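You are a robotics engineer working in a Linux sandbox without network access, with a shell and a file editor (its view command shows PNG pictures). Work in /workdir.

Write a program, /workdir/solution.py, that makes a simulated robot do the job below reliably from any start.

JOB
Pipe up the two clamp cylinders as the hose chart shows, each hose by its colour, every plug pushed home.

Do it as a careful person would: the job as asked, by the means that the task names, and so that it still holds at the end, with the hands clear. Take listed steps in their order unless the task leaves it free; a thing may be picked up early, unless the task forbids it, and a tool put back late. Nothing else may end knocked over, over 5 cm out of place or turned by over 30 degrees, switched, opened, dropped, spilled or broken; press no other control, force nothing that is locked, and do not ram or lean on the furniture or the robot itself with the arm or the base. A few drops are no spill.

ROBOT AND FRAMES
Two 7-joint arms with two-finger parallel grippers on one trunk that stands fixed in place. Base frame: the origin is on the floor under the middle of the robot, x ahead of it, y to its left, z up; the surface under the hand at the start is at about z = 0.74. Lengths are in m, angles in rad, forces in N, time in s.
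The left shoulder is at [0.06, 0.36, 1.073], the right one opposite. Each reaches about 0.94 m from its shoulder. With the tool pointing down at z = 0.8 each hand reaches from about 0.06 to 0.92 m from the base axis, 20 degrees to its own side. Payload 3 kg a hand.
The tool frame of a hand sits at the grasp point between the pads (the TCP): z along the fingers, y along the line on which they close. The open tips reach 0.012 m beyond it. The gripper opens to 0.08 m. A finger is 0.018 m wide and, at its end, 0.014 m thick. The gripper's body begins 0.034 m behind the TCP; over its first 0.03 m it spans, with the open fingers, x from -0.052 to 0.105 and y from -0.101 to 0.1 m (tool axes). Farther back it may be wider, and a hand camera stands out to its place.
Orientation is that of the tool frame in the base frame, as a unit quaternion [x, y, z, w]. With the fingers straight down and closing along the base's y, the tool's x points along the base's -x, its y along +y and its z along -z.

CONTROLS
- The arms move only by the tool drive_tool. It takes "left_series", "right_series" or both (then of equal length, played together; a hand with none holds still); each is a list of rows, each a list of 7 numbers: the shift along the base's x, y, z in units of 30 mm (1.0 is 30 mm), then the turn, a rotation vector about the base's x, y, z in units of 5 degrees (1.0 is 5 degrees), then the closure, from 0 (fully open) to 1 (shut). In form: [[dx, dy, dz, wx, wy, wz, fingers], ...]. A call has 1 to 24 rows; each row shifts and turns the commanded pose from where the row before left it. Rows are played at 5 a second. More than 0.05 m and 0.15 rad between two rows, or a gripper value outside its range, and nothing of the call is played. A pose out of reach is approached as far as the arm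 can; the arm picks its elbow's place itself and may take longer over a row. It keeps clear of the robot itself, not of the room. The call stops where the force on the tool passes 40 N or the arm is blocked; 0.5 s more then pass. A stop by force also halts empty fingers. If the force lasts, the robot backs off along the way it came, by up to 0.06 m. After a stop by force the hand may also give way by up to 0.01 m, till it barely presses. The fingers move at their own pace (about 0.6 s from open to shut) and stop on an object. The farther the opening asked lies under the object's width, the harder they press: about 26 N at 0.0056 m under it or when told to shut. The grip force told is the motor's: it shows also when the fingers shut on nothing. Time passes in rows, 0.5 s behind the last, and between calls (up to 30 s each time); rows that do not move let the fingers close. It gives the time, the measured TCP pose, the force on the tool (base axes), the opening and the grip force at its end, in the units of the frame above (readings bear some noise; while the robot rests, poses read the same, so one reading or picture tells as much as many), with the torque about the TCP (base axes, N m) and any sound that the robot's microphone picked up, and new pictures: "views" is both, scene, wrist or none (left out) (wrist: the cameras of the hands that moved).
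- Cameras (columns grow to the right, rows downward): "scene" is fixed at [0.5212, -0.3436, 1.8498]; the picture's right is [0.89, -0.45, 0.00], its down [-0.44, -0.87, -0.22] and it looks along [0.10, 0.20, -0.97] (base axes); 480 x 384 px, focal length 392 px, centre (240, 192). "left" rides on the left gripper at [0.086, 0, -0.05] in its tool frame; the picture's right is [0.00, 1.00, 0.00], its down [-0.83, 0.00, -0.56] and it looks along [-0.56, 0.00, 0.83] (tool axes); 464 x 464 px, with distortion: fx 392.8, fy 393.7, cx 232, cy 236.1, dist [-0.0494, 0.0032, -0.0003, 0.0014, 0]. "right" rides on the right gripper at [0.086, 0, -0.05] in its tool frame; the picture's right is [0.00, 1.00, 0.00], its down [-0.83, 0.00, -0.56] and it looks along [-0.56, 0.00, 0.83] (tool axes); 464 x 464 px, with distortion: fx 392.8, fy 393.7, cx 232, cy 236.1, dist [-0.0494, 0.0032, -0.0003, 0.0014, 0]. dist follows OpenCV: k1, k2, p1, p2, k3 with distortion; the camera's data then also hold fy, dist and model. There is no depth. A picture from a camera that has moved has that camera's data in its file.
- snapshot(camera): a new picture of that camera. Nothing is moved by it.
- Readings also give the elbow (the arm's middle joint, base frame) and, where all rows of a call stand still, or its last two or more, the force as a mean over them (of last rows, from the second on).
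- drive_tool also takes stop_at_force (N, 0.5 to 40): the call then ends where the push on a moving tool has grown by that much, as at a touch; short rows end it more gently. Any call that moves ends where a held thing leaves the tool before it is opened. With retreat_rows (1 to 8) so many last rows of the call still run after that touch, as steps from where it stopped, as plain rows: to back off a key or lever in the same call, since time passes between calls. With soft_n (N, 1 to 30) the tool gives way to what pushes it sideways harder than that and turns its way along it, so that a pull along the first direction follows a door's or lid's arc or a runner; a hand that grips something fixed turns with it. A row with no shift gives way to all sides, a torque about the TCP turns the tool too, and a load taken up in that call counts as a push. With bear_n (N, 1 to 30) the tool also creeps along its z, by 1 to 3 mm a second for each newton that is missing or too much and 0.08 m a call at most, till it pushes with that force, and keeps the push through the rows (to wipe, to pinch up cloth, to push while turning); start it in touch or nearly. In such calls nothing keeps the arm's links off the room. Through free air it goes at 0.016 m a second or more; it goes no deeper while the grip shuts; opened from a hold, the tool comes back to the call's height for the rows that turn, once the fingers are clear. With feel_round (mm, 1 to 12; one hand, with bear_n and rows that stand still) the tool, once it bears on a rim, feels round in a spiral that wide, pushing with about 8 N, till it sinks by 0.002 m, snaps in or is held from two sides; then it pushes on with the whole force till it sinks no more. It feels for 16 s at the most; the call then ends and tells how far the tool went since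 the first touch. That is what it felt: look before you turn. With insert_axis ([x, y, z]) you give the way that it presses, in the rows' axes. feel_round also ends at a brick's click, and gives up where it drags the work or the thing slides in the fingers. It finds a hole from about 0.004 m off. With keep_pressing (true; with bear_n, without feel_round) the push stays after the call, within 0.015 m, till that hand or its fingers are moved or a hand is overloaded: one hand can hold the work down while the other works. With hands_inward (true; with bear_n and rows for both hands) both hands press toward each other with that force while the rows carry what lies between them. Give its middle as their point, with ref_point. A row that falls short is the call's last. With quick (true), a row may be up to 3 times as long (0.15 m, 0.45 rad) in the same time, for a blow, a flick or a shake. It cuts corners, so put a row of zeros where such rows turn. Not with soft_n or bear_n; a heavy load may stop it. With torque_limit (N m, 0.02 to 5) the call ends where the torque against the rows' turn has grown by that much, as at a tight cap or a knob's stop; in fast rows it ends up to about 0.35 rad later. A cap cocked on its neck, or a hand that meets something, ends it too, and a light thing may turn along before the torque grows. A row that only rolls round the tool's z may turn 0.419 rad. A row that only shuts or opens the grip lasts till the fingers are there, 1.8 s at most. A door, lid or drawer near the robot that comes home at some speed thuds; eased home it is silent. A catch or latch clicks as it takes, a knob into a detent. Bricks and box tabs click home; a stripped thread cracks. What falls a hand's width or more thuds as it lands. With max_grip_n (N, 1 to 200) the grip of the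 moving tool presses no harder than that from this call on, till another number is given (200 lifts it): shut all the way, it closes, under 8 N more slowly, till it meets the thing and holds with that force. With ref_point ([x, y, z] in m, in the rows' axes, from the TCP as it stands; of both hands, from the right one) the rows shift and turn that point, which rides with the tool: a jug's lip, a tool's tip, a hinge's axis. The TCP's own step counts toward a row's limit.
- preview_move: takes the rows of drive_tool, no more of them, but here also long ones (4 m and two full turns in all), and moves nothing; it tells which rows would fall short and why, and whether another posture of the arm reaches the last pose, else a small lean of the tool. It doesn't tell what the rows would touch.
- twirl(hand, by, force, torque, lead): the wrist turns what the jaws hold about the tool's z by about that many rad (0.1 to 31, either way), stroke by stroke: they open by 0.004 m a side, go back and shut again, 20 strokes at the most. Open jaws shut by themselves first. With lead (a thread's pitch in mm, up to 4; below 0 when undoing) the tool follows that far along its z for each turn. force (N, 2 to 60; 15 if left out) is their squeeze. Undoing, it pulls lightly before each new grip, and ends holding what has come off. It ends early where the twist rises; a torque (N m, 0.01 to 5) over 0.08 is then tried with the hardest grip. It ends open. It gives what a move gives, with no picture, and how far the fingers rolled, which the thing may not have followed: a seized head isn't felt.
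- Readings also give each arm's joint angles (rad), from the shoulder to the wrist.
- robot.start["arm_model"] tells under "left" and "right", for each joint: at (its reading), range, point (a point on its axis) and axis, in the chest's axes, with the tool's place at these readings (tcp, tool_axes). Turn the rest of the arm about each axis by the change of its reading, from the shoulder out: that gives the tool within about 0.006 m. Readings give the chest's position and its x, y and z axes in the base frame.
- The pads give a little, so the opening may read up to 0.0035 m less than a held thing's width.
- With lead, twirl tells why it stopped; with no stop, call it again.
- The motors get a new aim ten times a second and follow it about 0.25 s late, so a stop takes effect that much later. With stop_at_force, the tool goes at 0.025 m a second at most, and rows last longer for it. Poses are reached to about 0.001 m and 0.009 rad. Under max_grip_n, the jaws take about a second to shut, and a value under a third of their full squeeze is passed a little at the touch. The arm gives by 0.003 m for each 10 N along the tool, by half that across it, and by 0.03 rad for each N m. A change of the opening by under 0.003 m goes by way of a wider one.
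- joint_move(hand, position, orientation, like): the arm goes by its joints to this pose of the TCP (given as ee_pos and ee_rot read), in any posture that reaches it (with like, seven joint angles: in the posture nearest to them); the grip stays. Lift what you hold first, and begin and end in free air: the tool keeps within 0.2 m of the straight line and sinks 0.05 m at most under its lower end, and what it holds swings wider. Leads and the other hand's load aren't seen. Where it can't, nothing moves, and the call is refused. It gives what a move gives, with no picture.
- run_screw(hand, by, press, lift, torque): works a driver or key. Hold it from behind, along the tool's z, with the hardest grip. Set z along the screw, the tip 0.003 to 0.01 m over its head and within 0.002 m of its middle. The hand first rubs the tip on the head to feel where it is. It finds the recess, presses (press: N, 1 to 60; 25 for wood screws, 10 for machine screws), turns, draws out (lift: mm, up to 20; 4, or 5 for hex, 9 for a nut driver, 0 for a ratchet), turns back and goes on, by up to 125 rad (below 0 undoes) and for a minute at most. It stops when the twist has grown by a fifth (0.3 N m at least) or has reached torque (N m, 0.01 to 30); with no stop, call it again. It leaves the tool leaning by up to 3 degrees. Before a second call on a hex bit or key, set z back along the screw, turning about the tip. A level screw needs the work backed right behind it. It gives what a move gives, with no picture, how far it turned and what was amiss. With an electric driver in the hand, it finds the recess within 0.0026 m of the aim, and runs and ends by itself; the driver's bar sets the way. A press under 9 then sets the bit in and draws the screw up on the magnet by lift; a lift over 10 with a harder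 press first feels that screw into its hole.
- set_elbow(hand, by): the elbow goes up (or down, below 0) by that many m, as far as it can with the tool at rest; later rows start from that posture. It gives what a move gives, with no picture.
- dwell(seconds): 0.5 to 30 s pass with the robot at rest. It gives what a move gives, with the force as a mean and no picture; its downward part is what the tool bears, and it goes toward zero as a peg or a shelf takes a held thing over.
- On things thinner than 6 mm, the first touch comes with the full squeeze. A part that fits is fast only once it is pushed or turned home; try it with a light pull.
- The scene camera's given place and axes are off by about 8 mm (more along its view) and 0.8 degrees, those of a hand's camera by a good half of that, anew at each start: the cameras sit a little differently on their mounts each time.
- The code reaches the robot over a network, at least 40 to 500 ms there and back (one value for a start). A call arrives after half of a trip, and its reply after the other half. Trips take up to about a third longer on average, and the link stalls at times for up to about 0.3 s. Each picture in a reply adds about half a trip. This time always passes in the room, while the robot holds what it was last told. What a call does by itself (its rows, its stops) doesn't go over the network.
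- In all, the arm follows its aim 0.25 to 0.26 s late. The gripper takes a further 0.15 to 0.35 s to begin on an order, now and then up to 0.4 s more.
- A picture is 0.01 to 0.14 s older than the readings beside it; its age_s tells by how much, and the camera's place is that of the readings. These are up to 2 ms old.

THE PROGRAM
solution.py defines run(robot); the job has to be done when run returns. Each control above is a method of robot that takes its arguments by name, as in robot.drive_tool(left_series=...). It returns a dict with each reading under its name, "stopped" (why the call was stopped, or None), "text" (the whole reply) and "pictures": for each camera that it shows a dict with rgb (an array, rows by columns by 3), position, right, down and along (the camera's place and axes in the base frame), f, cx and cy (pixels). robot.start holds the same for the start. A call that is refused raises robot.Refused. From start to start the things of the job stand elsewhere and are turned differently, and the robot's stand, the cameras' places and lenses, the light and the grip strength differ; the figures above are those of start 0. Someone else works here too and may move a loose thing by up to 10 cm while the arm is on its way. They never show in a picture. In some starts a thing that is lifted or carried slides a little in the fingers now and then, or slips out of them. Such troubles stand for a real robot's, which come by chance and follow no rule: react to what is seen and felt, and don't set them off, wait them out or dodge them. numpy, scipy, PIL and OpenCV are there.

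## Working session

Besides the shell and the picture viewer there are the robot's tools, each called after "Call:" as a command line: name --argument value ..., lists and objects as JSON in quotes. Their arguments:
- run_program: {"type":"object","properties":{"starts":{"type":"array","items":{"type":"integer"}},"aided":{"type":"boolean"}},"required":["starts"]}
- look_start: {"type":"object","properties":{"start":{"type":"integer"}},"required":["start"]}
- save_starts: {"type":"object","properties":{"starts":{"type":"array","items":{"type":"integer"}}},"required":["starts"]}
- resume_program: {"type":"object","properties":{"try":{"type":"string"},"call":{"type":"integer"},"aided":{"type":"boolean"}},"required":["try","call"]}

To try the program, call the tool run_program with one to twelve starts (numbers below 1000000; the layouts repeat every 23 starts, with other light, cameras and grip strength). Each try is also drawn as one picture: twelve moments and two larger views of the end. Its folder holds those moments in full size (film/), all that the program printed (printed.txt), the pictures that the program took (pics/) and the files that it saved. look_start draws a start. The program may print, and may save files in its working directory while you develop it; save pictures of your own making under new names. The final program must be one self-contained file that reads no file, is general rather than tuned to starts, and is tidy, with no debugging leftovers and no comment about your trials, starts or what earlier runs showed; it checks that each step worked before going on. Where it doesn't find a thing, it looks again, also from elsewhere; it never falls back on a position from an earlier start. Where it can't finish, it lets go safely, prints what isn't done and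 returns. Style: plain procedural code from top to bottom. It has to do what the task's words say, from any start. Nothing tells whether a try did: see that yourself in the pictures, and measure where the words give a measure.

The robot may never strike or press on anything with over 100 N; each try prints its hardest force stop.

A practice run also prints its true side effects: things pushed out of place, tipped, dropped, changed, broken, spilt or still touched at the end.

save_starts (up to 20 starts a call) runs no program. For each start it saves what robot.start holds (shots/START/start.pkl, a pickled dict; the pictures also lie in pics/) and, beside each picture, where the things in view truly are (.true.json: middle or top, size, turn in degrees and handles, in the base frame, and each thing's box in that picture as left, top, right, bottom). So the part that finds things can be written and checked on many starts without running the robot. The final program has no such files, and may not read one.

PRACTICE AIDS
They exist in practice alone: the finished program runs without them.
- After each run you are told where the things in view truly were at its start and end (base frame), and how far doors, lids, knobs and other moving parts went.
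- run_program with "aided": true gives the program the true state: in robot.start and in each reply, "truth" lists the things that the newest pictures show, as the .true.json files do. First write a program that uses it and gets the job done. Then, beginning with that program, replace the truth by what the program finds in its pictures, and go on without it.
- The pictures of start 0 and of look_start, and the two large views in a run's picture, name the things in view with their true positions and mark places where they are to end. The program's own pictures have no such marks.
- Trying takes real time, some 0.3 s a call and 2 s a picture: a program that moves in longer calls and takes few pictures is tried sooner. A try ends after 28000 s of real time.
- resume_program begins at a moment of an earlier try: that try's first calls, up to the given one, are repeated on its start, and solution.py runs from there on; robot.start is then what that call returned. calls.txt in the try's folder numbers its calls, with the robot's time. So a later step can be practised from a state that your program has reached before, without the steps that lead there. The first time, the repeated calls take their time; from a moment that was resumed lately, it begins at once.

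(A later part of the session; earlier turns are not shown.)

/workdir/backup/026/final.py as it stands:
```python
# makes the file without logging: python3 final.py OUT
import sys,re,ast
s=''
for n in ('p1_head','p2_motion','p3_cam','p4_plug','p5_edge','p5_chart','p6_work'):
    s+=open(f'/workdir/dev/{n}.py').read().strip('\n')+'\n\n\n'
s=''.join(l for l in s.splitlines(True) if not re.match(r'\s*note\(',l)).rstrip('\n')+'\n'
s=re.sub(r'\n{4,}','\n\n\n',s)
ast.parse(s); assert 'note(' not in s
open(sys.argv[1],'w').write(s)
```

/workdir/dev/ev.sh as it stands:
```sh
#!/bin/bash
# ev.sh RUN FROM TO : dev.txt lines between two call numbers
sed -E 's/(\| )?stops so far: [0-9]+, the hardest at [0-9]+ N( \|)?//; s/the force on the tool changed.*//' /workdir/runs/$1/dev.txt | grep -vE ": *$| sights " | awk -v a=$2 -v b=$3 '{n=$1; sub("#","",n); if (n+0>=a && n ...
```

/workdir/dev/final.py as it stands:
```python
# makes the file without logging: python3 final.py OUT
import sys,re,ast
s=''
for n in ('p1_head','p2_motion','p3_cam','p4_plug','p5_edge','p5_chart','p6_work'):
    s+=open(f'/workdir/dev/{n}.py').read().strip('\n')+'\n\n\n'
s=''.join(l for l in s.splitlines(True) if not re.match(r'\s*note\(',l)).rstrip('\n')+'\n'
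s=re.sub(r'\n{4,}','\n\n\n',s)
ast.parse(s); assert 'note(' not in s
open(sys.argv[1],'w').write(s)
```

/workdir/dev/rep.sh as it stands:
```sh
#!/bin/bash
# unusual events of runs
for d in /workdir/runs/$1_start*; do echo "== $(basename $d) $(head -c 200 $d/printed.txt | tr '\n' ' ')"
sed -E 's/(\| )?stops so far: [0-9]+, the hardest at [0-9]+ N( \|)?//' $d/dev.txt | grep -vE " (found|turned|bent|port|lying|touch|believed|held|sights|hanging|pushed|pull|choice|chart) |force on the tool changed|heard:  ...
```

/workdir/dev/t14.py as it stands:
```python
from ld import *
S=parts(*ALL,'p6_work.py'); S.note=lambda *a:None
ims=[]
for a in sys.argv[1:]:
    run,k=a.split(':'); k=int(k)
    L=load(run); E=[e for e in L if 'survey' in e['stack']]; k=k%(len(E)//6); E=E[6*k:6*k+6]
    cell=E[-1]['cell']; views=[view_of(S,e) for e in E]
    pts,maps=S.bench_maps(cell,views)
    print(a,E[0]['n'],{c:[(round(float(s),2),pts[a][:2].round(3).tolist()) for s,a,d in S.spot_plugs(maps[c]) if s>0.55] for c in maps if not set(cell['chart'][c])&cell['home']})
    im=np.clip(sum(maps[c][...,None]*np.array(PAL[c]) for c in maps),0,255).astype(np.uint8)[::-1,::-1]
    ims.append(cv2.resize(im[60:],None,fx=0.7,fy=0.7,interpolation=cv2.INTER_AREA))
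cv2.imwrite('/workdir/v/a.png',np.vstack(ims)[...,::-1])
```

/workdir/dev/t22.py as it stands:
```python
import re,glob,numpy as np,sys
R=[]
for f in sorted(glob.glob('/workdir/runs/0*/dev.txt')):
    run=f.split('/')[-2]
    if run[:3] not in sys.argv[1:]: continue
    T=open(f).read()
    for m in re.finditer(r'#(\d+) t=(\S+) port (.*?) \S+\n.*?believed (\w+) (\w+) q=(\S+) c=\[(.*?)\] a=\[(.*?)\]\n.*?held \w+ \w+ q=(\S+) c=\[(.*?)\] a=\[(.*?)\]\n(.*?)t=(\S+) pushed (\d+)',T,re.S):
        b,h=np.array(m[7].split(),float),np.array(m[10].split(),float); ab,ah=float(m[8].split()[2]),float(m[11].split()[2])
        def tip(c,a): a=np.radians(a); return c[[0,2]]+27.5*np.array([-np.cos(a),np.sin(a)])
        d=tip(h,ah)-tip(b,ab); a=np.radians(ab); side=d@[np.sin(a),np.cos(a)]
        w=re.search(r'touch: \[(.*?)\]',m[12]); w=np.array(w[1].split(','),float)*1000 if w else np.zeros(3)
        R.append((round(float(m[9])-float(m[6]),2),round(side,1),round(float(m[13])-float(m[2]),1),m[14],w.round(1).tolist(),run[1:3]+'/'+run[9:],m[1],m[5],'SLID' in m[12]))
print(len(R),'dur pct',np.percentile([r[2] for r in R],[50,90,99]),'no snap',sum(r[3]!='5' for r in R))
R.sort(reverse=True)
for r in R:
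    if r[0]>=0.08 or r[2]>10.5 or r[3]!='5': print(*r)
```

```bash
cd /workdir/dev; cp ../backup/030/solution.py ../solution.py; ./rep.sh 032 130 12 | grep -v unwind; python3 t22.py 032
```

```text
== 032_start13800 All five hoses are fitted as the chart shows. real s 870 pics 119 
   #5 t=8.0 drive_tool: left hand out of reach, approached as far as the arm can: row 6 (row 6: the arm is stretched; short by 0.0
#61 t=90.3 FAILED white
#75 t=110.3 NUDGE white [0.6797, -0.3629, 0.7475] [-0.0345, -0.0061, 0.0] 18
== 032_start13802 All five hoses are fitted as the chart shows. real s 822 pics 105 
== 032_start13806 All five hoses are fitted as the chart shows. real s 921 pics 109 
#274 t=531.8 SWING 0.0548
== 032_start13808 All five hoses are fitted as the chart shows. real s 901 pics 105 
== 032_start13809 All five hoses are fitted as the chart shows. real s 943 pics 111 
#122 t=186.2 NUDGE red [0.6632, -0.0274, 0.7475] [-0.0197, -0.0035, 0.0] 18
== 032_start13810 All five hoses are fitted as the chart shows. real s 860 pics 107 
== 032_start13811 All five hoses are fitted as the chart shows. real s 916 pics 105 
== 032_start13812 All five hoses are fitted as the chart shows. real s 964 pics 109 
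#349 t=703.7 SWING 0.0354
== 032_start13813 All five hoses are fitted as the chart shows. real s 916 pics 111 
   #5 t=8.6 drive_tool: left hand out of reach, approached as far as the arm can: row 6 (row 6: the arm is stretched; short by 0.0
#326 t=554.6 NUDGE yellow [0.697, -0.4333, 0.7475] [-0.0498, -0.0045, 0.0] 18
== 032_start13815 All five hoses are fitted as the chart shows. real s 853 pics 105 
== 032_start13817 All five hoses are fitted as the chart shows. real s 943 pics 112 
#326 t=555.5 NUDGE red [0.7125, 0.2487, 0.7478] [-0.069, 0.012, 0.0] 18
#400 t=705.3 MISSED
== 032_start13818 All five hoses are fitted as the chart shows. real s 955 pics 119 
#59 t=91.4 NUDGE blue [0.6666, 0.2475, 0.7478] [-0.0199, -0.0018, 0.0] 18
#213 t=369.8 NUDGE yellow [0.6722, -0.2175, 0.7478] [-0.0349, 0.003, -0.0] 18
120 dur pct [ 7.9   10.02  15.615] no snap 1
0.1 -2.8 11.8 13 [3.6, -1.0, 0.3] 32/13817 389 red False
0.03 3.5 10.9 5 [8.9, -0.6, 3.4] 32/13812 166 white False
0.01 -2.7 11.0 5 [6.4, 0.0, 0.4] 32/13806 97 red False
0.01 -3.3 14.4 5 [6.2, -0.7, 0.0] 32/13809 258 blue False
0.0 1.8 11.6 5 [6.5, 0.2, 0.6] 32/13813 303 red False
0.0 1.5 10.7 5 [5.8, -0.2, 0.1] 32/13815 166 white False
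0.0 0.9 15.9 5 [5.7, -0.8, 0.5] 32/13811 356 red False
0.0 0.9 10.9 5 [5.7, -0.1, 0.1] 32/13810 241 blue False
0.0 0.4 12.7 5 [6.3, -0.2, -0.6] 32/13806 229 blue False
0.0 -1.8 18.9 5 [8.2, -0.1, 2.2] 32/13813 391 yellow False
```

```bash
cd /workdir/dev; mkdir -p ../backup/032; cp p*.py ../backup/032; ./ev.sh 032_start13817 389 410 170 | grep -v pull;  grep -h " choice " ../runs/032_start13818/dev.txt | sed -E "s/'(hand|plug|push|cost|inner|urgency|colour|caught)': //g" | cut -c1-170; python3 t14.py 032_start13818:1 032_start13818:2 032_start13818:3 032_start13818:4 > /dev/null
```

```text
#389 t=688.5 port P 0
#390 t=688.5 believed left red q=0.37 c=[-2.6 -0.   7.6] a=[-72.  -0.  18.]
#390 t=688.5 held left red q=0.47 c=[-0.5  0.1  8.5] a=[-81.   1.   9.]
   #394 t=700.3 drive_tool: the left tool went since the first touch: [0.0036, -0.001, 0.0003] | stopped in row 10 (left hand): it sank and bears again, or is held from t
#394 t=700.3 pushed 13 [-0.0224, -0.0708, -0.0015]
#400 t=705.3 MISSED
#402 t=706.1 believed left red q=0.42 c=[-2.6 -0.   7.6] a=[-72.   0.  18.]
#402 t=706.1 held left red q=0.43 c=[-2.6 -0.4  8.5] a=[-80.   0.  10.]
   #406 t=715.1 drive_tool: the left tool went since the first touch: [0.0059, -0.0002, 0.0015] | heard: snap | stopped in row 10 (left hand): it sank and bears again, or
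#406 t=715.1 pushed 5 [-0.0191, -0.0702, -0.0]
#59 t=91.4 choice  {'left', ([0.6666, 0.2475, 0.7478], [-0.0885, 0.9961, 0.0]), [-0.0199, -0.0018, 0.0], 0.244, False, 2.5, 'blue', False}
#77 t=126.1 choice  {'left', ([0.6263, 0.4254, 0.7478], [-0.0014, 1.0, 0.0]), [-0.0, -0.0, 0.0], 0.384, False, 0.0, 'green', False}
#145 t=243.5 choice  {'left', ([0.6466, 0.2434, 0.7478], [-0.0885, 0.9961, 0.0]), [-0.0, -0.0, 0.0], 0.444, False, 0.0, 'blue', True}
#213 t=369.8 choice  {'right', ([0.6722, -0.2175, 0.7478], [-0.0858, -0.9963, 0.0]), [-0.0349, 0.003, -0.0], -4.2323, True, 14, 'yellow', True}
#231 t=403.0 choice  {'right', ([0.6362, -0.2086, 0.7478], [-0.3407, -0.9402, 0.0]), [0.0, -0.0, 0.0], -7.424, True, 14, 'yellow', True}
#299 t=537.6 choice  {'right', ([0.7065, -0.4265, 0.7478], [-0.0858, -0.9963, 0.0]), [0.0, -0.0, 0.0], -1.984, False, 2.5, 'white', True}
#366 t=666.4 choice  {'left', ([0.7314, 0.3866, 0.7478], [0.0858, 0.9963, 0.0]), [-0.0, 0.0, 0.0], 0.825, False, 0.0, 'red', True}
```

View /workdir/v/a.png

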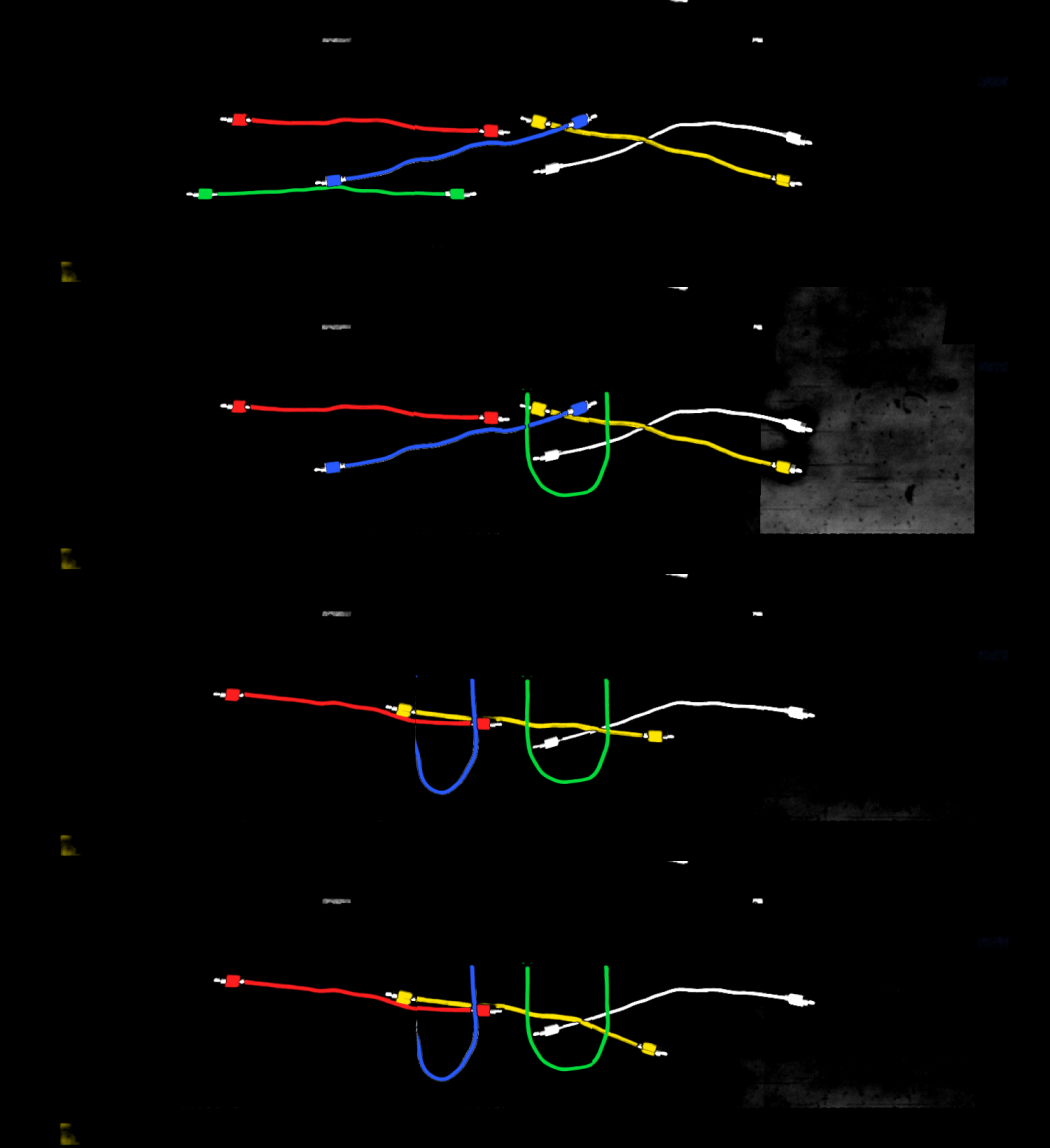

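```bash
cd /workdir/dev; python3 final.py /workdir/solution.py; mkdir -p ../backup/033; cp p*.py ../solution.py ../backup/033/; python3 lint.py /workdir/solution.py | grep -v "unused local"; diff ../backup/030/solution.py ../solution.py; python3 -c "print(16100%23)"
```

```text
unused globals ['run']
long []
38a39
> PATCH = 0.004    # seen from behind, the sleeve's patch of colour lies this far ahead of its middle
828,829c829,830
<     (centre, axis), support = trace_plug(views, (found[0][0] - 0.005 * frame[0], found[0][1]), frame,
<                                          [0.012, 0.003, 0.004, 0.15, 0.3])
---
>     guess = found[0][0] - [0.002, 0, PATCH] @ frame, found[0][1]
>     (centre, axis), support = trace_plug(views, guess, frame, [0.012, 0.003, 0.005, 0.15, 0.3])
952c953,954
<         plumb, bent = (trace_plug(views, (centre, -UP), frame, [0.018, 0.003, 0.004, *lean])
---
>         centre = centre + [0.004, 0, -PATCH] @ frame
>         plumb, bent = (trace_plug(views, (centre, -UP), frame, [0.018, 0.003, 0.005, *lean])
0
```

Call:
run_program --starts '[16101,16103,16104,16105,16107,16109,16114,16116,16119,16120,16121,16122]'

```text
start 16101: the program ran to its end; ended at 649 s after 393 calls; force stops 0; side effects: none; picture: runs/033_start16101/film.png
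truly, at the start (base frame, m): blue hose middle [0.65, 0.346, 0.744]; blue plug middle [0.656, 0.532, 0.747], turned -2.0 degrees; blue plug middle [0.633, 0.162, 0.747], turned 177.0 degrees; yellow hose middle [0.604, -0.138, 0.743]; yellow plug middle [0.578, 0.045, 0.747], turned 7.0 degrees; yellow plug middle [0.623, -0.322, 0.747], turned -173.0 degrees; green hose middle [0.638, 0.198, 0.743]; green plug middle [0.628, 0.382, 0.747], turned -5.0 degrees; green plug middle [0.644, 0.013, 0.747], turned -178.0 degrees; white hose middle [0.705, -0.204, 0.743]; white plug middle [0.68, -0.021, 0.747], turned 7.0 degrees; white plug middle [0.727, -0.388, 0.747], turned -173.0 degrees; red hose middle [0.697, 0.277, 0.743]; red plug middle [0.712, 0.461, 0.747], turned -6.0 degrees; red plug middle [0.674, 0.093, 0.747], turned 174.0 degrees
truly, at the end (base frame, m): blue hose middle [0.657, 0.183, 0.762]; blue plug middle [0.752, 0.218, 0.785], turned -91.0 degrees; blue plug middle [0.752, 0.14, 0.786], turned -91.0 degrees; yellow hose middle [0.66, 0.182, 0.767]; yellow plug middle [0.752, 0.262, 0.785], turned -90.0 degrees; yellow plug middle [0.752, 0.105, 0.785], turned -90.0 degrees; green hose middle [0.66, 0.009, 0.76]; green plug middle [0.752, 0.07, 0.785], turned -90.0 degrees; green plug middle [0.752, -0.058, 0.785], turned -90.0 degrees; white hose middle [0.661, -0.035, 0.762]; white plug middle [0.752, 0.035, 0.785], turned -90.0 degrees; white plug middle [0.752, -0.102, 0.785], turned -91.0 degrees; red hose middle [0.668, -0.101, 0.768]; red plug middle [0.752, 0.0, 0.785], turned -90.0 degrees; red plug middle [0.752, -0.205, 0.786], turned -90.0 degrees
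All five hoses are fitted as the chart shows.

start 16103: the program ran to its end; ended at 745 s after 391 calls; force stops 0; side effects: none; picture: runs/033_start16103/film.png
truly, at the start (base frame, m): blue hose middle [0.648, 0.202, 0.743]; blue plug middle [0.641, 0.388, 0.747], turned 1.0 degrees; blue plug middle [0.645, 0.017, 0.747], turned -179.0 degrees; yellow hose middle [0.689, -0.285, 0.743]; yellow plug middle [0.728, -0.105, 0.747], turned -8.0 degrees; green hose middle [0.597, 0.197, 0.743]; green plug middle [0.595, 0.382, 0.747], turned -1.0 degrees; green plug middle [0.588, 0.012, 0.747], turned 179.0 degrees; white hose middle [0.692, -0.292, 0.744]; white plug middle [0.662, -0.111, 0.747], turned 7.0 degrees; white plug middle [0.691, -0.475, 0.747], turned 171.0 degrees; red hose middle [0.619, 0.091, 0.743]; red plug middle [0.634, 0.276, 0.747], turned -6.0 degrees; red plug middle [0.597, -0.092, 0.747], turned 174.0 degrees
truly, at the end (base frame, m): blue hose middle [0.657, 0.092, 0.763]; blue plug middle [0.752, 0.118, 0.785], turned -91.0 degrees; blue plug middle [0.752, 0.04, 0.785], turned -90.0 degrees; yellow hose middle [0.66, 0.082, 0.767]; yellow plug middle [0.751, 0.162, 0.786], turned -90.0 degrees; yellow plug middle [0.752, 0.005, 0.785], turned -91.0 degrees; green hose middle [0.66, -0.095, 0.761]; green plug middle [0.752, -0.03, 0.785], turned -90.0 degrees; green plug middle [0.751, -0.158, 0.785], turned -89.0 degrees; white hose middle [0.661, -0.134, 0.761]; white plug middle [0.752, -0.065, 0.785], turned -91.0 degrees; white plug middle [0.752, -0.202, 0.785], turned -90.0 degrees; red hose middle [0.667, -0.202, 0.77]; red plug middle [0.752, -0.1, 0.785], turned -90.0 degrees; red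 plug middle [0.752, -0.305, 0.785], turned -90.0 degrees
All five hoses are fitted as the chart shows.

start 16104: the program ran to its end; ended at 672 s after 394 calls; force stops 0; side effects: none; picture: runs/033_start16104/film.png
truly, at the start (base frame, m): blue hose middle [0.72, 0.375, 0.743]; blue plug middle [0.695, 0.559, 0.747], turned 6.0 degrees; blue plug middle [0.733, 0.19, 0.747], turned -174.0 degrees; yellow hose middle [0.683, -0.228, 0.743]; yellow plug middle [0.66, -0.045, 0.747], turned 6.0 degrees; yellow plug middle [0.698, -0.413, 0.747], turned -174.0 degrees; green hose middle [0.624, 0.357, 0.743]; green plug middle [0.621, 0.542, 0.747], turned -2.0 degrees; green plug middle [0.618, 0.172, 0.747], turned 180.0 degrees; white hose middle [0.627, -0.136, 0.743]; white plug middle [0.658, 0.047, 0.747], turned -10.0 degrees; white plug middle [0.592, -0.317, 0.747], turned 170.0 degrees; red hose middle [0.68, 0.242, 0.743]; red plug middle [0.697, 0.424, 0.747], turned -19.0 degrees; red plug middle [0.699, 0.059, 0.747], turned -169.0 degrees
truly, at the end (base frame, m): blue hose middle [0.656, 0.183, 0.763]; blue plug middle [0.752, 0.218, 0.785], turned -90.0 degrees; blue plug middle [0.752, 0.14, 0.786], turned -91.0 degrees; yellow hose middle [0.66, 0.182, 0.768]; yellow plug middle [0.752, 0.262, 0.785], turned -90.0 degrees; yellow plug middle [0.751, 0.105, 0.785], turned -90.0 degrees; green hose middle [0.66, 0.009, 0.76]; green plug middle [0.752, 0.07, 0.785], turned -90.0 degrees; green plug middle [0.752, -0.058, 0.785], turned -91.0 degrees; white hose middle [0.66, -0.034, 0.762]; white plug middle [0.752, 0.035, 0.785], turned -89.0 degrees; white plug middle [0.752, -0.102, 0.785], turned -91.0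 degrees; red hose middle [0.668, -0.101, 0.767]; red plug middle [0.752, 0.0, 0.785], turned -90.0 degrees; red plug middle [0.752, -0.205, 0.785], turned -90.0 degrees
All five hoses are fitted as the chart shows.

start 16105: the program ran to its end; ended at 789 s after 393 calls; force stops 0; side effects: none; picture: runs/033_start16105/film.png
truly, at the start (base frame, m): blue hose middle [0.67, 0.261, 0.743]; blue plug middle [0.657, 0.446, 0.747], turned 2.0 degrees; blue plug middle [0.671, 0.075, 0.747], turned -178.0 degrees; yellow hose middle [0.633, -0.25, 0.743]; yellow plug middle [0.64, -0.065, 0.747], turned -3.0 degrees; yellow plug middle [0.618, -0.435, 0.747], turned 177.0 degrees; green hose middle [0.598, 0.184, 0.743]; green plug middle [0.583, 0.369, 0.747], turned 3.0 degrees; green plug middle [0.603, -0.001, 0.747], turned -177.0 degrees; white hose middle [0.733, -0.254, 0.743]; white plug middle [0.683, -0.075, 0.747], turned 17.0 degrees; white plug middle [0.793, -0.428, 0.747], turned -153.0 degrees; red hose middle [0.632, 0.245, 0.743]; red plug middle [0.625, 0.43, 0.747], turned 1.0 degrees; red plug middle [0.632, 0.06, 0.747], turned -179.0 degrees
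truly, at the end (base frame, m): blue hose middle [0.655, 0.132, 0.763]; blue plug middle [0.752, 0.168, 0.784], turned -90.0 degrees; blue plug middle [0.752, 0.09, 0.785], turned -90.0 degrees; yellow hose middle [0.662, 0.137, 0.761]; yellow plug middle [0.752, 0.212, 0.785], turned -90.0 degrees; yellow plug middle [0.752, 0.055, 0.785], turned -90.0 degrees; green hose middle [0.66, -0.044, 0.76]; green plug middle [0.752, 0.02, 0.785], turned -90.0 degrees; green plug middle [0.752, -0.108, 0.785], turned -90.0 degrees; white hose middle [0.661, -0.088, 0.762]; white plug middle [0.752, -0.015, 0.785], turned -89.0 degrees; white plug middle [0.752, -0.152, 0.785], turned -90.0 degrees; red hose middle [0.668, -0.152, 0.766]; red plug middle [0.752, -0.05, 0.784], turned -89.0 degrees; red plug middle [0.752, -0.255, 0.785], turned -90.0 degrees
All five hoses are fitted as the chart shows.

start 16107: the program ran to its end; ended at 701 s after 397 calls; force stops 0; side effects: none; picture: runs/033_start16107/film.png
truly, at the start (base frame, m): blue hose middle [0.664, 0.211, 0.743]; blue plug middle [0.669, 0.396, 0.747], turned -3.0 degrees; blue plug middle [0.649, 0.026, 0.747], turned 177.0 degrees; yellow hose middle [0.606, -0.28, 0.743]; yellow plug middle [0.619, -0.095, 0.747], turned -5.0 degrees; yellow plug middle [0.584, -0.464, 0.747], turned 175.0 degrees; green hose middle [0.603, 0.175, 0.743]; green plug middle [0.591, 0.36, 0.747], turned 2.0 degrees; green plug middle [0.605, -0.01, 0.747], turned -178.0 degrees; white hose middle [0.71, -0.271, 0.743]; white plug middle [0.691, -0.087, 0.747], turned 5.0 degrees; white plug middle [0.725, -0.456, 0.747], turned -175.0 degrees; red hose middle [0.713, 0.195, 0.743];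 red plug middle [0.702, 0.38, 0.747], turned 2.0 degrees; red plug middle [0.716, 0.01, 0.747], turned -178.0 degrees
truly, at the end (base frame, m): blue hose middle [0.657, 0.084, 0.762]; blue plug middle [0.752, 0.118, 0.785], turned -90.0 degrees; blue plug middle [0.752, 0.04, 0.785], turned -91.0 degrees; yellow hose middle [0.66, 0.083, 0.767]; yellow plug middle [0.752, 0.162, 0.786], turned -90.0 degrees; yellow plug middle [0.752, 0.005, 0.785], turned -91.0 degrees; green hose middle [0.661, -0.099, 0.76]; green plug middle [0.752, -0.03, 0.785], turned -90.0 degrees; green plug middle [0.752, -0.158, 0.785], turned -90.0 degrees; white hose middle [0.661, -0.137, 0.762]; white plug middle [0.752, -0.065, 0.785], turned -90.0 degrees; white plug middle [0.752, -0.202, 0.785], turned -90.0 degrees; red hose middle [0.668, -0.2, 0.767]; red plug middle [0.752, -0.1, 0.785], turned -89.0 degrees; red plug middle [0.752, -0.305, 0.785], turned -90.0 degrees
All five hoses are fitted as the chart shows.

start 16109: the program ran to its end; ended at 675 s after 376 calls; force stops 2, the hardest at 40 N; side effects: ac blue a on the floor; ac blue b on the floor; picture: runs/033_start16109/film.png
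truly, at the start (base frame, m): blue hose middle [0.706, 0.226, 0.745]; blue plug middle [0.787, 0.384, 0.747], turned -22.0 degrees; blue plug middle [0.562, 0.132, 0.748], turned 102.0 degrees; yellow hose middle [0.719, -0.263, 0.743]; yellow plug middle [0.716, -0.078, 0.747], turned 0.0 degrees; yellow plug middle [0.713, -0.448, 0.747], turned 180.0 degrees; green hose middle [0.649, 0.276, 0.743]; green plug middle [0.703, 0.453, 0.747], turned -19.0 degrees; green plug middle [0.585, 0.102, 0.747], turned 162.0 degrees; white hose middle [0.656, -0.193, 0.743]; white plug middle [0.605, -0.015, 0.747], turned 15.0 degrees; white plug middle [0.703, -0.372, 0.747], turned -165.0 degrees; red hose middle [0.7, 0.136, 0.746]; red plug middle [0.827, 0.245, 0.757], turned -76.0 degrees; red plug middle [0.664, -0.034, 0.747], turned -176.0 degrees
truly, at the end (base frame, m): blue hose middle [0.548, 0.081, 0.006]; blue plug middle [0.408, 0.005, 0.007], turned -85.0 degrees; yellow hose middle [0.662, 0.084, 0.762]; yellow plug middle [0.752, 0.005, 0.785], turned -90.0 degrees; green hose middle [0.659, -0.092, 0.762]; green plug middle [0.752, -0.03, 0.785], turned -89.0 degrees; green plug middle [0.752, -0.158, 0.784], turned -90.0 degrees; white hose middle [0.661, -0.135, 0.761]; white plug middle [0.752, -0.065, 0.785], turned -90.0 degrees; white plug middle [0.752, -0.202, 0.785], turned -90.0 degrees; red hose middle [0.669, -0.202, 0.767]; red plug middle [0.752, -0.1, 0.785], turned -90.0 degrees; red plug middle [0.752, -0.305, 0.785], turned -90.0 degrees
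Not done: the blue hose is not home in TOE B and 1.

start 16114: the program ran to its end; ended at 732 s after 388 calls; force stops 0; side effects: none; picture: runs/033_start16114/film.png
truly, at the start (base frame, m): blue hose middle [0.67, 0.223, 0.743]; blue plug middle [0.662, 0.408, 0.747], turned 1.0 degrees; blue plug middle [0.667, 0.038, 0.747], turned -179.0 degrees; yellow hose middle [0.591, -0.251, 0.743]; yellow plug middle [0.595, -0.066, 0.747], turned -2.0 degrees; yellow plug middle [0.579, -0.436, 0.747], turned 177.0 degrees; green hose middle [0.607, 0.186, 0.743]; green plug middle [0.581, 0.369, 0.747], turned 6.0 degrees; green plug middle [0.623, 0.001, 0.747], turned -174.0 degrees; white hose middle [0.727, -0.318, 0.743]; white plug middle [0.668, -0.143, 0.747], turned 18.0 degrees; white plug middle [0.783, -0.495, 0.747], turned -162.0 degrees; red hose middle [0.71, 0.233, 0.743]; red plug middle [0.707, 0.418, 0.747], turned 0.0 degrees; red plug middle [0.705, 0.048, 0.747], turned 180.0 degrees
truly, at the end (base frame, m): blue hose middle [0.657, 0.085, 0.761]; blue plug middle [0.752, 0.118, 0.785], turned -90.0 degrees; blue plug middle [0.752, 0.04, 0.784], turned -90.0 degrees; yellow hose middle [0.66, 0.083, 0.767]; yellow plug middle [0.752, 0.162, 0.785], turned -90.0 degrees; yellow plug middle [0.752, 0.005, 0.785], turned -91.0 degrees; green hose middle [0.66, -0.094, 0.76]; green plug middle [0.752, -0.03, 0.785], turned -90.0 degrees; green plug middle [0.752, -0.158, 0.785], turned -90.0 degrees; white hose middle [0.66, -0.134, 0.762]; white plug middle [0.752, -0.065, 0.786], turned -91.0 degrees; white plug middle [0.752, -0.202, 0.784], turned -91.0 degrees; red hose middle [0.668, -0.201, 0.767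]; red plug middle [0.752, -0.1, 0.785], turned -90.0 degrees; red plug middle [0.752, -0.305, 0.785], turned -90.0 degrees
All five hoses are fitted as the chart shows.

start 16116: the program ran to its end; ended at 738 s after 393 calls; force stops 0; side effects: none; picture: runs/033_start16116/film.png
truly, at the start (base frame, m): blue hose middle [0.712, 0.24, 0.744]; blue plug middle [0.755, 0.42, 0.747], turned -15.0 degrees; blue plug middle [0.655, 0.064, 0.747], turned 165.0 degrees; yellow hose middle [0.618, -0.201, 0.743]; yellow plug middle [0.648, -0.018, 0.747], turned -11.0 degrees; yellow plug middle [0.58, -0.382, 0.747], turned 169.0 degrees; green hose middle [0.603, 0.166, 0.743]; green plug middle [0.588, 0.35, 0.747], turned 3.0 degrees; green plug middle [0.607, -0.02, 0.747], turned -177.0 degrees; white hose middle [0.735, -0.309, 0.743]; white plug middle [0.694, -0.128, 0.747], turned 12.0 degrees; white plug middle [0.771, -0.491, 0.747], turned -168.0 degrees; red hose middle [0.703, 0.241, 0.743]; red plug middle [0.694, 0.426, 0.747], turned 1.0 degrees; red plug middle [0.704, 0.056, 0.747], turned 179.0 degrees
truly, at the end (base frame, m): blue hose middle [0.656, 0.082, 0.763]; blue plug middle [0.752, 0.118, 0.785], turned -90.0 degrees; blue plug middle [0.752, 0.04, 0.785], turned -90.0 degrees; yellow hose middle [0.66, 0.082, 0.768]; yellow plug middle [0.752, 0.162, 0.785], turned -90.0 degrees; yellow plug middle [0.752, 0.005, 0.785], turned -90.0 degrees; green hose middle [0.66, -0.094, 0.76]; green plug middle [0.752, -0.03, 0.785], turned -90.0 degrees; green plug middle [0.752, -0.158, 0.785], turned -90.0 degrees; white hose middle [0.661, -0.138, 0.762]; white plug middle [0.752, -0.065, 0.785], turned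 -90.0 degrees; white plug middle [0.752, -0.202, 0.785], turned -90.0 degrees; red hose middle [0.668, -0.203, 0.768]; red plug middle [0.751, -0.1, 0.785], turned 90.0 degrees; red plug middle [0.752, -0.305, 0.784], turned 91.0 degrees
All five hoses are fitted as the chart shows.

start 16119: the program ran to its end; ended at 636 s after 392 calls; force stops 0; side effects: none; picture: runs/033_start16119/film.png
truly, at the start (base frame, m): blue hose middle [0.646, 0.2, 0.743]; blue plug middle [0.637, 0.385, 0.747], turned 1.0 degrees; blue plug middle [0.644, 0.015, 0.747], turned -179.0 degrees; yellow hose middle [0.686, -0.343, 0.743]; yellow plug middle [0.728, -0.163, 0.747], turned -14.0 degrees; yellow plug middle [0.636, -0.522, 0.747], turned 166.0 degrees; green hose middle [0.601, 0.128, 0.743]; green plug middle [0.579, 0.312, 0.747], turned 5.0 degrees; green plug middle [0.611, -0.057, 0.747], turned -175.0 degrees; white hose middle [0.646, -0.271, 0.743]; white plug middle [0.693, -0.092, 0.747], turned -15.0 degrees; white plug middle [0.595, -0.449, 0.747], turned 165.0 degrees; red hose middle [0.734, 0.23, 0.743]; red plug middle [0.766, 0.413, 0.747], turned -11.0 degrees; red plug middle [0.695, 0.049, 0.747], turned 169.0 degrees
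truly, at the end (base frame, m): blue hose middle [0.656, 0.083, 0.761]; blue plug middle [0.752, 0.118, 0.784], turned -90.0 degrees; blue plug middle [0.752, 0.04, 0.785], turned -90.0 degrees; yellow hose middle [0.66, 0.082, 0.768]; yellow plug middle [0.752, 0.162, 0.785], turned -90.0 degrees; yellow plug middle [0.752, 0.005, 0.785], turned -90.0 degrees; green hose middle [0.66, -0.093, 0.76]; green plug middle [0.752, -0.03, 0.785], turned -90.0 degrees; green plug middle [0.752, -0.158, 0.785], turned -90.0 degrees; white hose middle [0.66, -0.136, 0.76]; white plug middle [0.751, -0.065, 0.784], turned -89.0 degrees; white plug middle [0.752, -0.202, 0.784], turned -91.0 degrees; red hose middle [0.668, -0.201, 0.767]; red plug middle [0.752, -0.1, 0.784], turned -90.0 degrees; red plug middle [0.752, -0.305, 0.786], turned -90.0 degrees
All five hoses are fitted as the chart shows.

start 16120: the program ran to its end; ended at 681 s after 389 calls; force stops 0; side effects: none; picture: runs/033_start16120/film.png
truly, at the start (base frame, m): blue hose middle [0.653, 0.253, 0.743]; blue plug middle [0.644, 0.438, 0.747], turned 1.0 degrees; blue plug middle [0.652, 0.068, 0.747], turned -179.0 degrees; yellow hose middle [0.75, -0.274, 0.743]; yellow plug middle [0.723, -0.09, 0.747], turned 7.0 degrees; yellow plug middle [0.771, -0.458, 0.747], turned -172.0 degrees; green hose middle [0.588, 0.297, 0.743]; green plug middle [0.585, 0.482, 0.747], turned -1.0 degrees; green plug middle [0.58, 0.112, 0.747], turned 179.0 degrees; white hose middle [0.711, -0.186, 0.743]; white plug middle [0.702, -0.001, 0.747], turned 2.0 degrees; white plug middle [0.716, -0.372, 0.747], turned -178.0 degrees; red hose middle [0.687, 0.161, 0.743]; red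 plug middle [0.72, 0.343, 0.747], turned -12.0 degrees; red plug middle [0.646, -0.02, 0.747], turned 168.0 degrees
truly, at the end (base frame, m): blue hose middle [0.657, 0.131, 0.762]; blue plug middle [0.752, 0.168, 0.785], turned -90.0 degrees; blue plug middle [0.752, 0.09, 0.785], turned -91.0 degrees; yellow hose middle [0.66, 0.132, 0.767]; yellow plug middle [0.752, 0.212, 0.785], turned -90.0 degrees; yellow plug middle [0.752, 0.055, 0.785], turned -90.0 degrees; green hose middle [0.66, -0.042, 0.761]; green plug middle [0.752, 0.02, 0.785], turned -90.0 degrees; green plug middle [0.751, -0.108, 0.785], turned -90.0 degrees; white hose middle [0.661, -0.086, 0.761]; white plug middle [0.752, -0.015, 0.785], turned -90.0 degrees; white plug middle [0.752, -0.152, 0.785], turned -90.0 degrees; red hose middle [0.667, -0.151, 0.77]; red plug middle [0.752, -0.05, 0.784], turned -89.0 degrees; red plug middle [0.752, -0.255, 0.786], turned -90.0 degrees
All five hoses are fitted as the chart shows.

start 16121: the program ran to its end; ended at 737 s after 389 calls; force stops 0; side effects: none; picture: runs/033_start16121/film.png
truly, at the start (base frame, m): blue hose middle [0.669, 0.223, 0.744]; blue plug middle [0.661, 0.408, 0.747], turned 1.0 degrees; blue plug middle [0.669, 0.037, 0.747], turned -177.0 degrees; yellow hose middle [0.619, -0.239, 0.743]; yellow plug middle [0.586, -0.057, 0.747], turned 9.0 degrees; yellow plug middle [0.644, -0.423, 0.747], turned -171.0 degrees; green hose middle [0.61, 0.236, 0.743]; green plug middle [0.599, 0.421, 0.747], turned 2.0 degrees; green plug middle [0.611, 0.051, 0.747], turned -178.0 degrees; white hose middle [0.701, -0.283, 0.743]; white plug middle [0.705, -0.098, 0.747], turned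 -2.0 degrees; white plug middle [0.693, -0.468, 0.747], turned 178.0 degrees; red hose middle [0.681, 0.163, 0.743]; red plug middle [0.723, 0.343, 0.747], turned -14.0 degrees; red plug middle [0.632, -0.016, 0.747], turned 165.0 degrees
truly, at the end (base frame, m): blue hose middle [0.657, 0.088, 0.763]; blue plug middle [0.752, 0.118, 0.786], turned -90.0 degrees; blue plug middle [0.752, 0.04, 0.785], turned -90.0 degrees; yellow hose middle [0.661, 0.083, 0.766]; yellow plug middle [0.752, 0.162, 0.785], turned -90.0 degrees; yellow plug middle [0.752, 0.005, 0.785], turned -90.0 degrees; green hose middle [0.66, -0.095, 0.76]; green plug middle [0.752, -0.03, 0.785], turned -90.0 degrees; green plug middle [0.752, -0.158, 0.785], turned -90.0 degrees; white hose middle [0.661, -0.136, 0.762]; white plug middle [0.752, -0.065, 0.785], turned -90.0 degrees; white plug middle [0.752, -0.202, 0.785], turned -90.0 degrees; red hose middle [0.668, -0.201, 0.766]; red plug middle [0.752, -0.1, 0.784], turned -90.0 degrees; red plug middle [0.752, -0.305, 0.785], turned -90.0 degrees
All five hoses are fitted as the chart shows.

start 16122: the program ran to its end; ended at 661 s after 395 calls; force stops 0; side effects: none; picture: runs/033_start16122/film.png
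truly, at the start (base frame, m): blue hose middle [0.666, 0.179, 0.743]; blue plug middle [0.653, 0.364, 0.747], turned 2.0 degrees; blue plug middle [0.667, -0.006, 0.747], turned -178.0 degrees; yellow hose middle [0.65, -0.312, 0.743]; yellow plug middle [0.644, -0.127, 0.747], turned 1.0 degrees; yellow plug middle [0.649, -0.497, 0.747], turned -179.0 degrees; green hose middle [0.615, 0.17, 0.743]; green plug middle [0.59, 0.353, 0.747], turned 6.0 degrees; green plug middle [0.63, -0.015, 0.747], turned -174.0 degrees; white hose middle [0.732, -0.274, 0.743]; white plug middle [0.707, -0.09, 0.747], turned 7.0 degrees; white plug middle [0.753, -0.458, 0.747], turned -173.0 degrees; red hose middle [0.741, 0.21, 0.743]; red plug middle [0.741, 0.395, 0.747], turned -1.0 degrees; red plug middle [0.733, 0.025, 0.747], turned 179.0 degrees
truly, at the end (base frame, m): blue hose middle [0.657, 0.084, 0.761]; blue plug middle [0.752, 0.118, 0.784], turned -90.0 degrees; blue plug middle [0.752, 0.04, 0.785], turned -90.0 degrees; yellow hose middle [0.66, 0.082, 0.767]; yellow plug middle [0.752, 0.162, 0.785], turned -89.0 degrees; yellow plug middle [0.752, 0.005, 0.785], turned -90.0 degrees; green hose middle [0.66, -0.094, 0.76]; green plug middle [0.752, -0.03, 0.785], turned -90.0 degrees; green plug middle [0.752, -0.158, 0.785], turned -90.0 degrees; white hose middle [0.66, -0.133, 0.762]; white plug middle [0.752, -0.065, 0.785], turned -90.0 degrees; white plug middle [0.752, -0.202, 0.785], turned -90.0 degrees; red hose middle [0.668, -0.201, 0.768]; red plug middle [0.752, -0.1, 0.785], turned -90.0 degrees; red plug middle [0.752, -0.305, 0.785], turned -90.0 degrees
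All five hoses are fitted as the chart shows.
```

```bash
cd /workdir/runs/033_start16109; ls; cat printed.txt; ls film; head -c 6000 calls.txt
```

```text
calls.txt
film
film.png
pics
printed.txt
solution.py
Not done: the blue hose is not home in TOE B and 1.
00_0s.png
01_24s.png
02_46s.png
03_91s.png
04_123s.png
05_157s.png
06_197s.png
07_250s.png
08_327s.png
09_455s.png
10_569s.png
11_675s.png
1 1.2 s drive_tool
2 1.4 s snapshot
3 1.7 s snapshot
4 6.1 s drive_tool
5 8.0 s drive_tool
6 8.1 s snapshot
7 10.6 s drive_tool
8 10.7 s snapshot
9 13.1 s drive_tool
10 13.2 s snapshot
11 15.6 s drive_tool
12 15.7 s snapshot
13 18.4 s drive_tool
14 18.5 s snapshot
15 20.8 s drive_tool
16 21.0 s snapshot
17 22.7 s drive_tool
18 22.9 s snapshot
19 24.2 s drive_tool
20 24.3 s snapshot
21 29.4 s drive_tool
22 31.2 s drive_tool
23 34.8 s drive_tool
24 34.9 s snapshot
25 38.0 s drive_tool
26 38.1 s snapshot
27 40.5 s drive_tool
28 40.6 s snapshot
29 42.9 s drive_tool
30 43.1 s snapshot
31 45.8 s drive_tool
32 45.9 s snapshot
33 48.0 s drive_tool
34 48.1 s snapshot
35 49.9 s drive_tool
36 50.0 s snapshot
37 52.1 s drive_tool
38 52.3 s snapshot
39 56.8 s drive_tool
40 60.8 s drive_tool
41 60.9 s snapshot
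42 64.2 s drive_tool
43 68.2 s drive_tool
44 68.3 s snapshot
45 68.5 s snapshot
46 71.5 s drive_tool
47 71.6 s snapshot
48 71.7 s snapshot
49 74.6 s drive_tool
50 74.7 s snapshot
51 74.9 s snapshot
52 79.2 s drive_tool
53 83.9 s preview_move
54 88.7 s drive_tool
55 88.8 s snapshot
56 90.7 s drive_tool
57 90.8 s snapshot
58 92.8 s drive_tool
59 93.7 s drive_tool
60 94.5 s drive_tool
61 95.7 s drive_tool
62 97.7 s drive_tool
63 98.9 s drive_tool
64 100.2 s drive_tool
65 105.6 s drive_tool
66 107.4 s drive_tool
67 112.2 s drive_tool
68 117.3 s drive_tool
69 122.5 s drive_tool
70 123.8 s drive_tool
71 124.0 s snapshot
72 124.3 s snapshot
73 124.5 s snapshot
74 124.8 s snapshot
75 127.1 s drive_tool
76 127.2 s snapshot
77 128.9 s drive_tool
78 129.1 s snapshot
79 132.9 s drive_tool
80 133.9 s drive_tool
81 135.7 s drive_tool
82 140.2 s drive_tool
83 140.3 s preview_move
84 144.8 s drive_tool
85 144.9 s snapshot
86 147.3 s drive_tool
87 148.1 s drive_tool
88 148.9 s drive_tool
89 153.3 s drive_tool
90 154.1 s drive_tool
91 155.0 s drive_tool
92 155.8 s drive_tool
93 156.8 s drive_tool
94 158.0 s drive_tool
95 161.2 s drive_tool
96 162.8 s drive_tool
97 162.9 s preview_move
98 166.5 s drive_tool
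99 166.6 s snapshot
100 168.7 s drive_tool
101 169.5 s drive_tool
102 170.5 s drive_tool
103 174.2 s drive_tool
104 175.0 s drive_tool
105 175.9 s drive_tool
106 176.7 s drive_tool
107 177.9 s drive_tool
108 179.0 s drive_tool
109 183.2 s drive_tool
110 185.4 s joint_move
111 187.0 s drive_tool
112 191.0 s drive_tool
113 191.1 s snapshot
114 191.3 s snapshot
115 194.2 s drive_tool
116 194.3 s snapshot
117 194.5 s snapshot
118 197.3 s drive_tool
119 197.5 s snapshot
120 197.7 s snapshot
121 201.9 s drive_tool
122 205.7 s preview_move
123 209.8 s drive_tool
124 211.6 s drive_tool
125 213.1 s drive_tool
126 215.2 s drive_tool
127 216.2 s drive_tool
128 216.8 s drive_tool
129 218.7 s drive_tool
130 221.6 s drive_tool
131 221.7 s snapshot
132 221.9 s snapshot
133 224.7 s drive_tool
134 224.9 s snapshot
135 225.0 s snapshot
136 227.3 s drive_tool
137 227.5 s snapshot
138 227.7 s snapshot
139 231.9 s drive_tool
140 236.7 s preview_move
141 241.0 s drive_tool
142 241.1 s snapshot
143 242.2 s drive_tool
144 242.3 s snapshot
145 244.3 s drive_tool
146 245.2 s drive_tool
147 246.2 s drive_tool
148 247.4 s drive_tool
149 249.0 s drive_tool
150 250.3 s drive_tool
151 251.5 s drive_tool
152 274.7 s drive_tool
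153 277.2 s drive_tool
154 281.4 s drive_tool
155 286.2 s drive_tool
156 291.3 s drive_tool
157 297.1 s drive_tool
158 299.1 s drive_tool
159 299.2 s snapshot
160 299.4 s snapshot
161 299.7 s snapshot
162 300.0 s snapshot
163 302.1 s drive_tool
164 302.2 s snapshot
165 304.6 s drive_tool
166 304.8 s snapshot
167 308.4 s drive_tool
168 309.4 s drive_tool
169 310.9 s drive_tool
170 314.2 s drive_tool
171 314.4 s preview_move
172 318.4 s drive_tool
173 318.5 s snapshot
174 320.6 s drive_tool
175 321.4 s drive_tool
176 322.2 s drive_tool
177 326.5 s drive_tool
178 327.3 s drive_tool
179 328.1 s drive_tool
180 329.0 s drive_tool
181 330.2 s drive_tool
182 331.4 s drive_tool
183 334.8 s drive_tool
184 337.4 s drive_tool
185 337.5 s preview_move
186 341.1 s drive_tool
187 341.2 s snapshot
188 343.2 s drive_tool
189 344.0 s drive_tool
190 344.9 s drive_tool
191 348.9 s drive_tool
192 349.7 s drive_tool
193 350.5 s drive_tool
194 351.4 s drive_tool
195 352.6 s drive_tool
196 353.6 s drive_tool
197 358.1 s drive_tool
198 359.7 s drive_tool
199 363.6 s drive_tool
200 363.8 s snapshot
201 364.0 s snapshot
202 366.8 s drive_tool
203 367.0 s snapshot
204 367.2 s snapshot
205 369.4 s drive_tool
206 369.6 s snapshot
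207 369.8 s snapshot
208 374.1 s drive_tool
209 378.9 s preview_move
210 382.6 s drive_tool
211 382.7 s snapshot
212 384.6 s drive_tool
213 384.7 s snapshot
214 386.5 s drive_tool
215 387.4 s drive_tool
216 388.2 s drive_tool
217 389.4 s drive_tool
218 391.3 s drive_tool
219 392.3 s drive_tool
220 393.5 s drive_tool
221 397.6 s drive_tool
222 401.8 s drive_tool
223 406.6 s drive_tool
224 411.6 s drive_tool
225 416.7 s drive_tool
226 418.1 s drive_tool
227 418.2 s snapshot
228 418.5 s snapshot
229 418.8 s snapshot
230 419.1 s snapshot
231 421.1 s drive_tool
232 426.6 s drive_tool
233 427.6 s drive_tool
234 431.4 s drive_tool
235 432.2 s drive_tool
236 432.4 s snapshot
237 432.6 s snapshot
238 432.9 s snapshot
239 433.2 s snapshot
240 435.1 s drive_tool
241 435.2 s snapshot
242 437.1 s drive_tool
243 437.2 s snapshot
244 440.7 s drive_tool
245 441.6 s drive_tool
246 443.2 s drive_tool
247 446.4 s drive_tool
248 446.5 s preview_move
249 450.6 s drive_tool
250 450.7 s snapshot
251 452.8 s drive_tool
252 453.6 s drive_tool
253 454.4 s drive_tool
254 458.3 s drive_tool
255 459.1 s drive_tool
256 459.9 s drive_tool
257 460.8 s drive_tool
258 462.0 s drive_tool
259 463.2 s drive_tool
260 467.2 s drive_tool
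261 469.6 s drive_tool
262 469.7 s preview_move
263 473.3 s drive_tool
264 473.4 s snapshot
265 475.5 s drive_tool
266 476.3 s drive_tool
267 477.1 s drive_tool
268 480.8 s drive_tool
269 481.6 s drive_tool
270 482.4 s drive_tool
271 483.2 s drive_tool
272 484.5 s drive_tool
273 485.5 s drive_tool
274 489.5 s drive_tool
275 491.4
```

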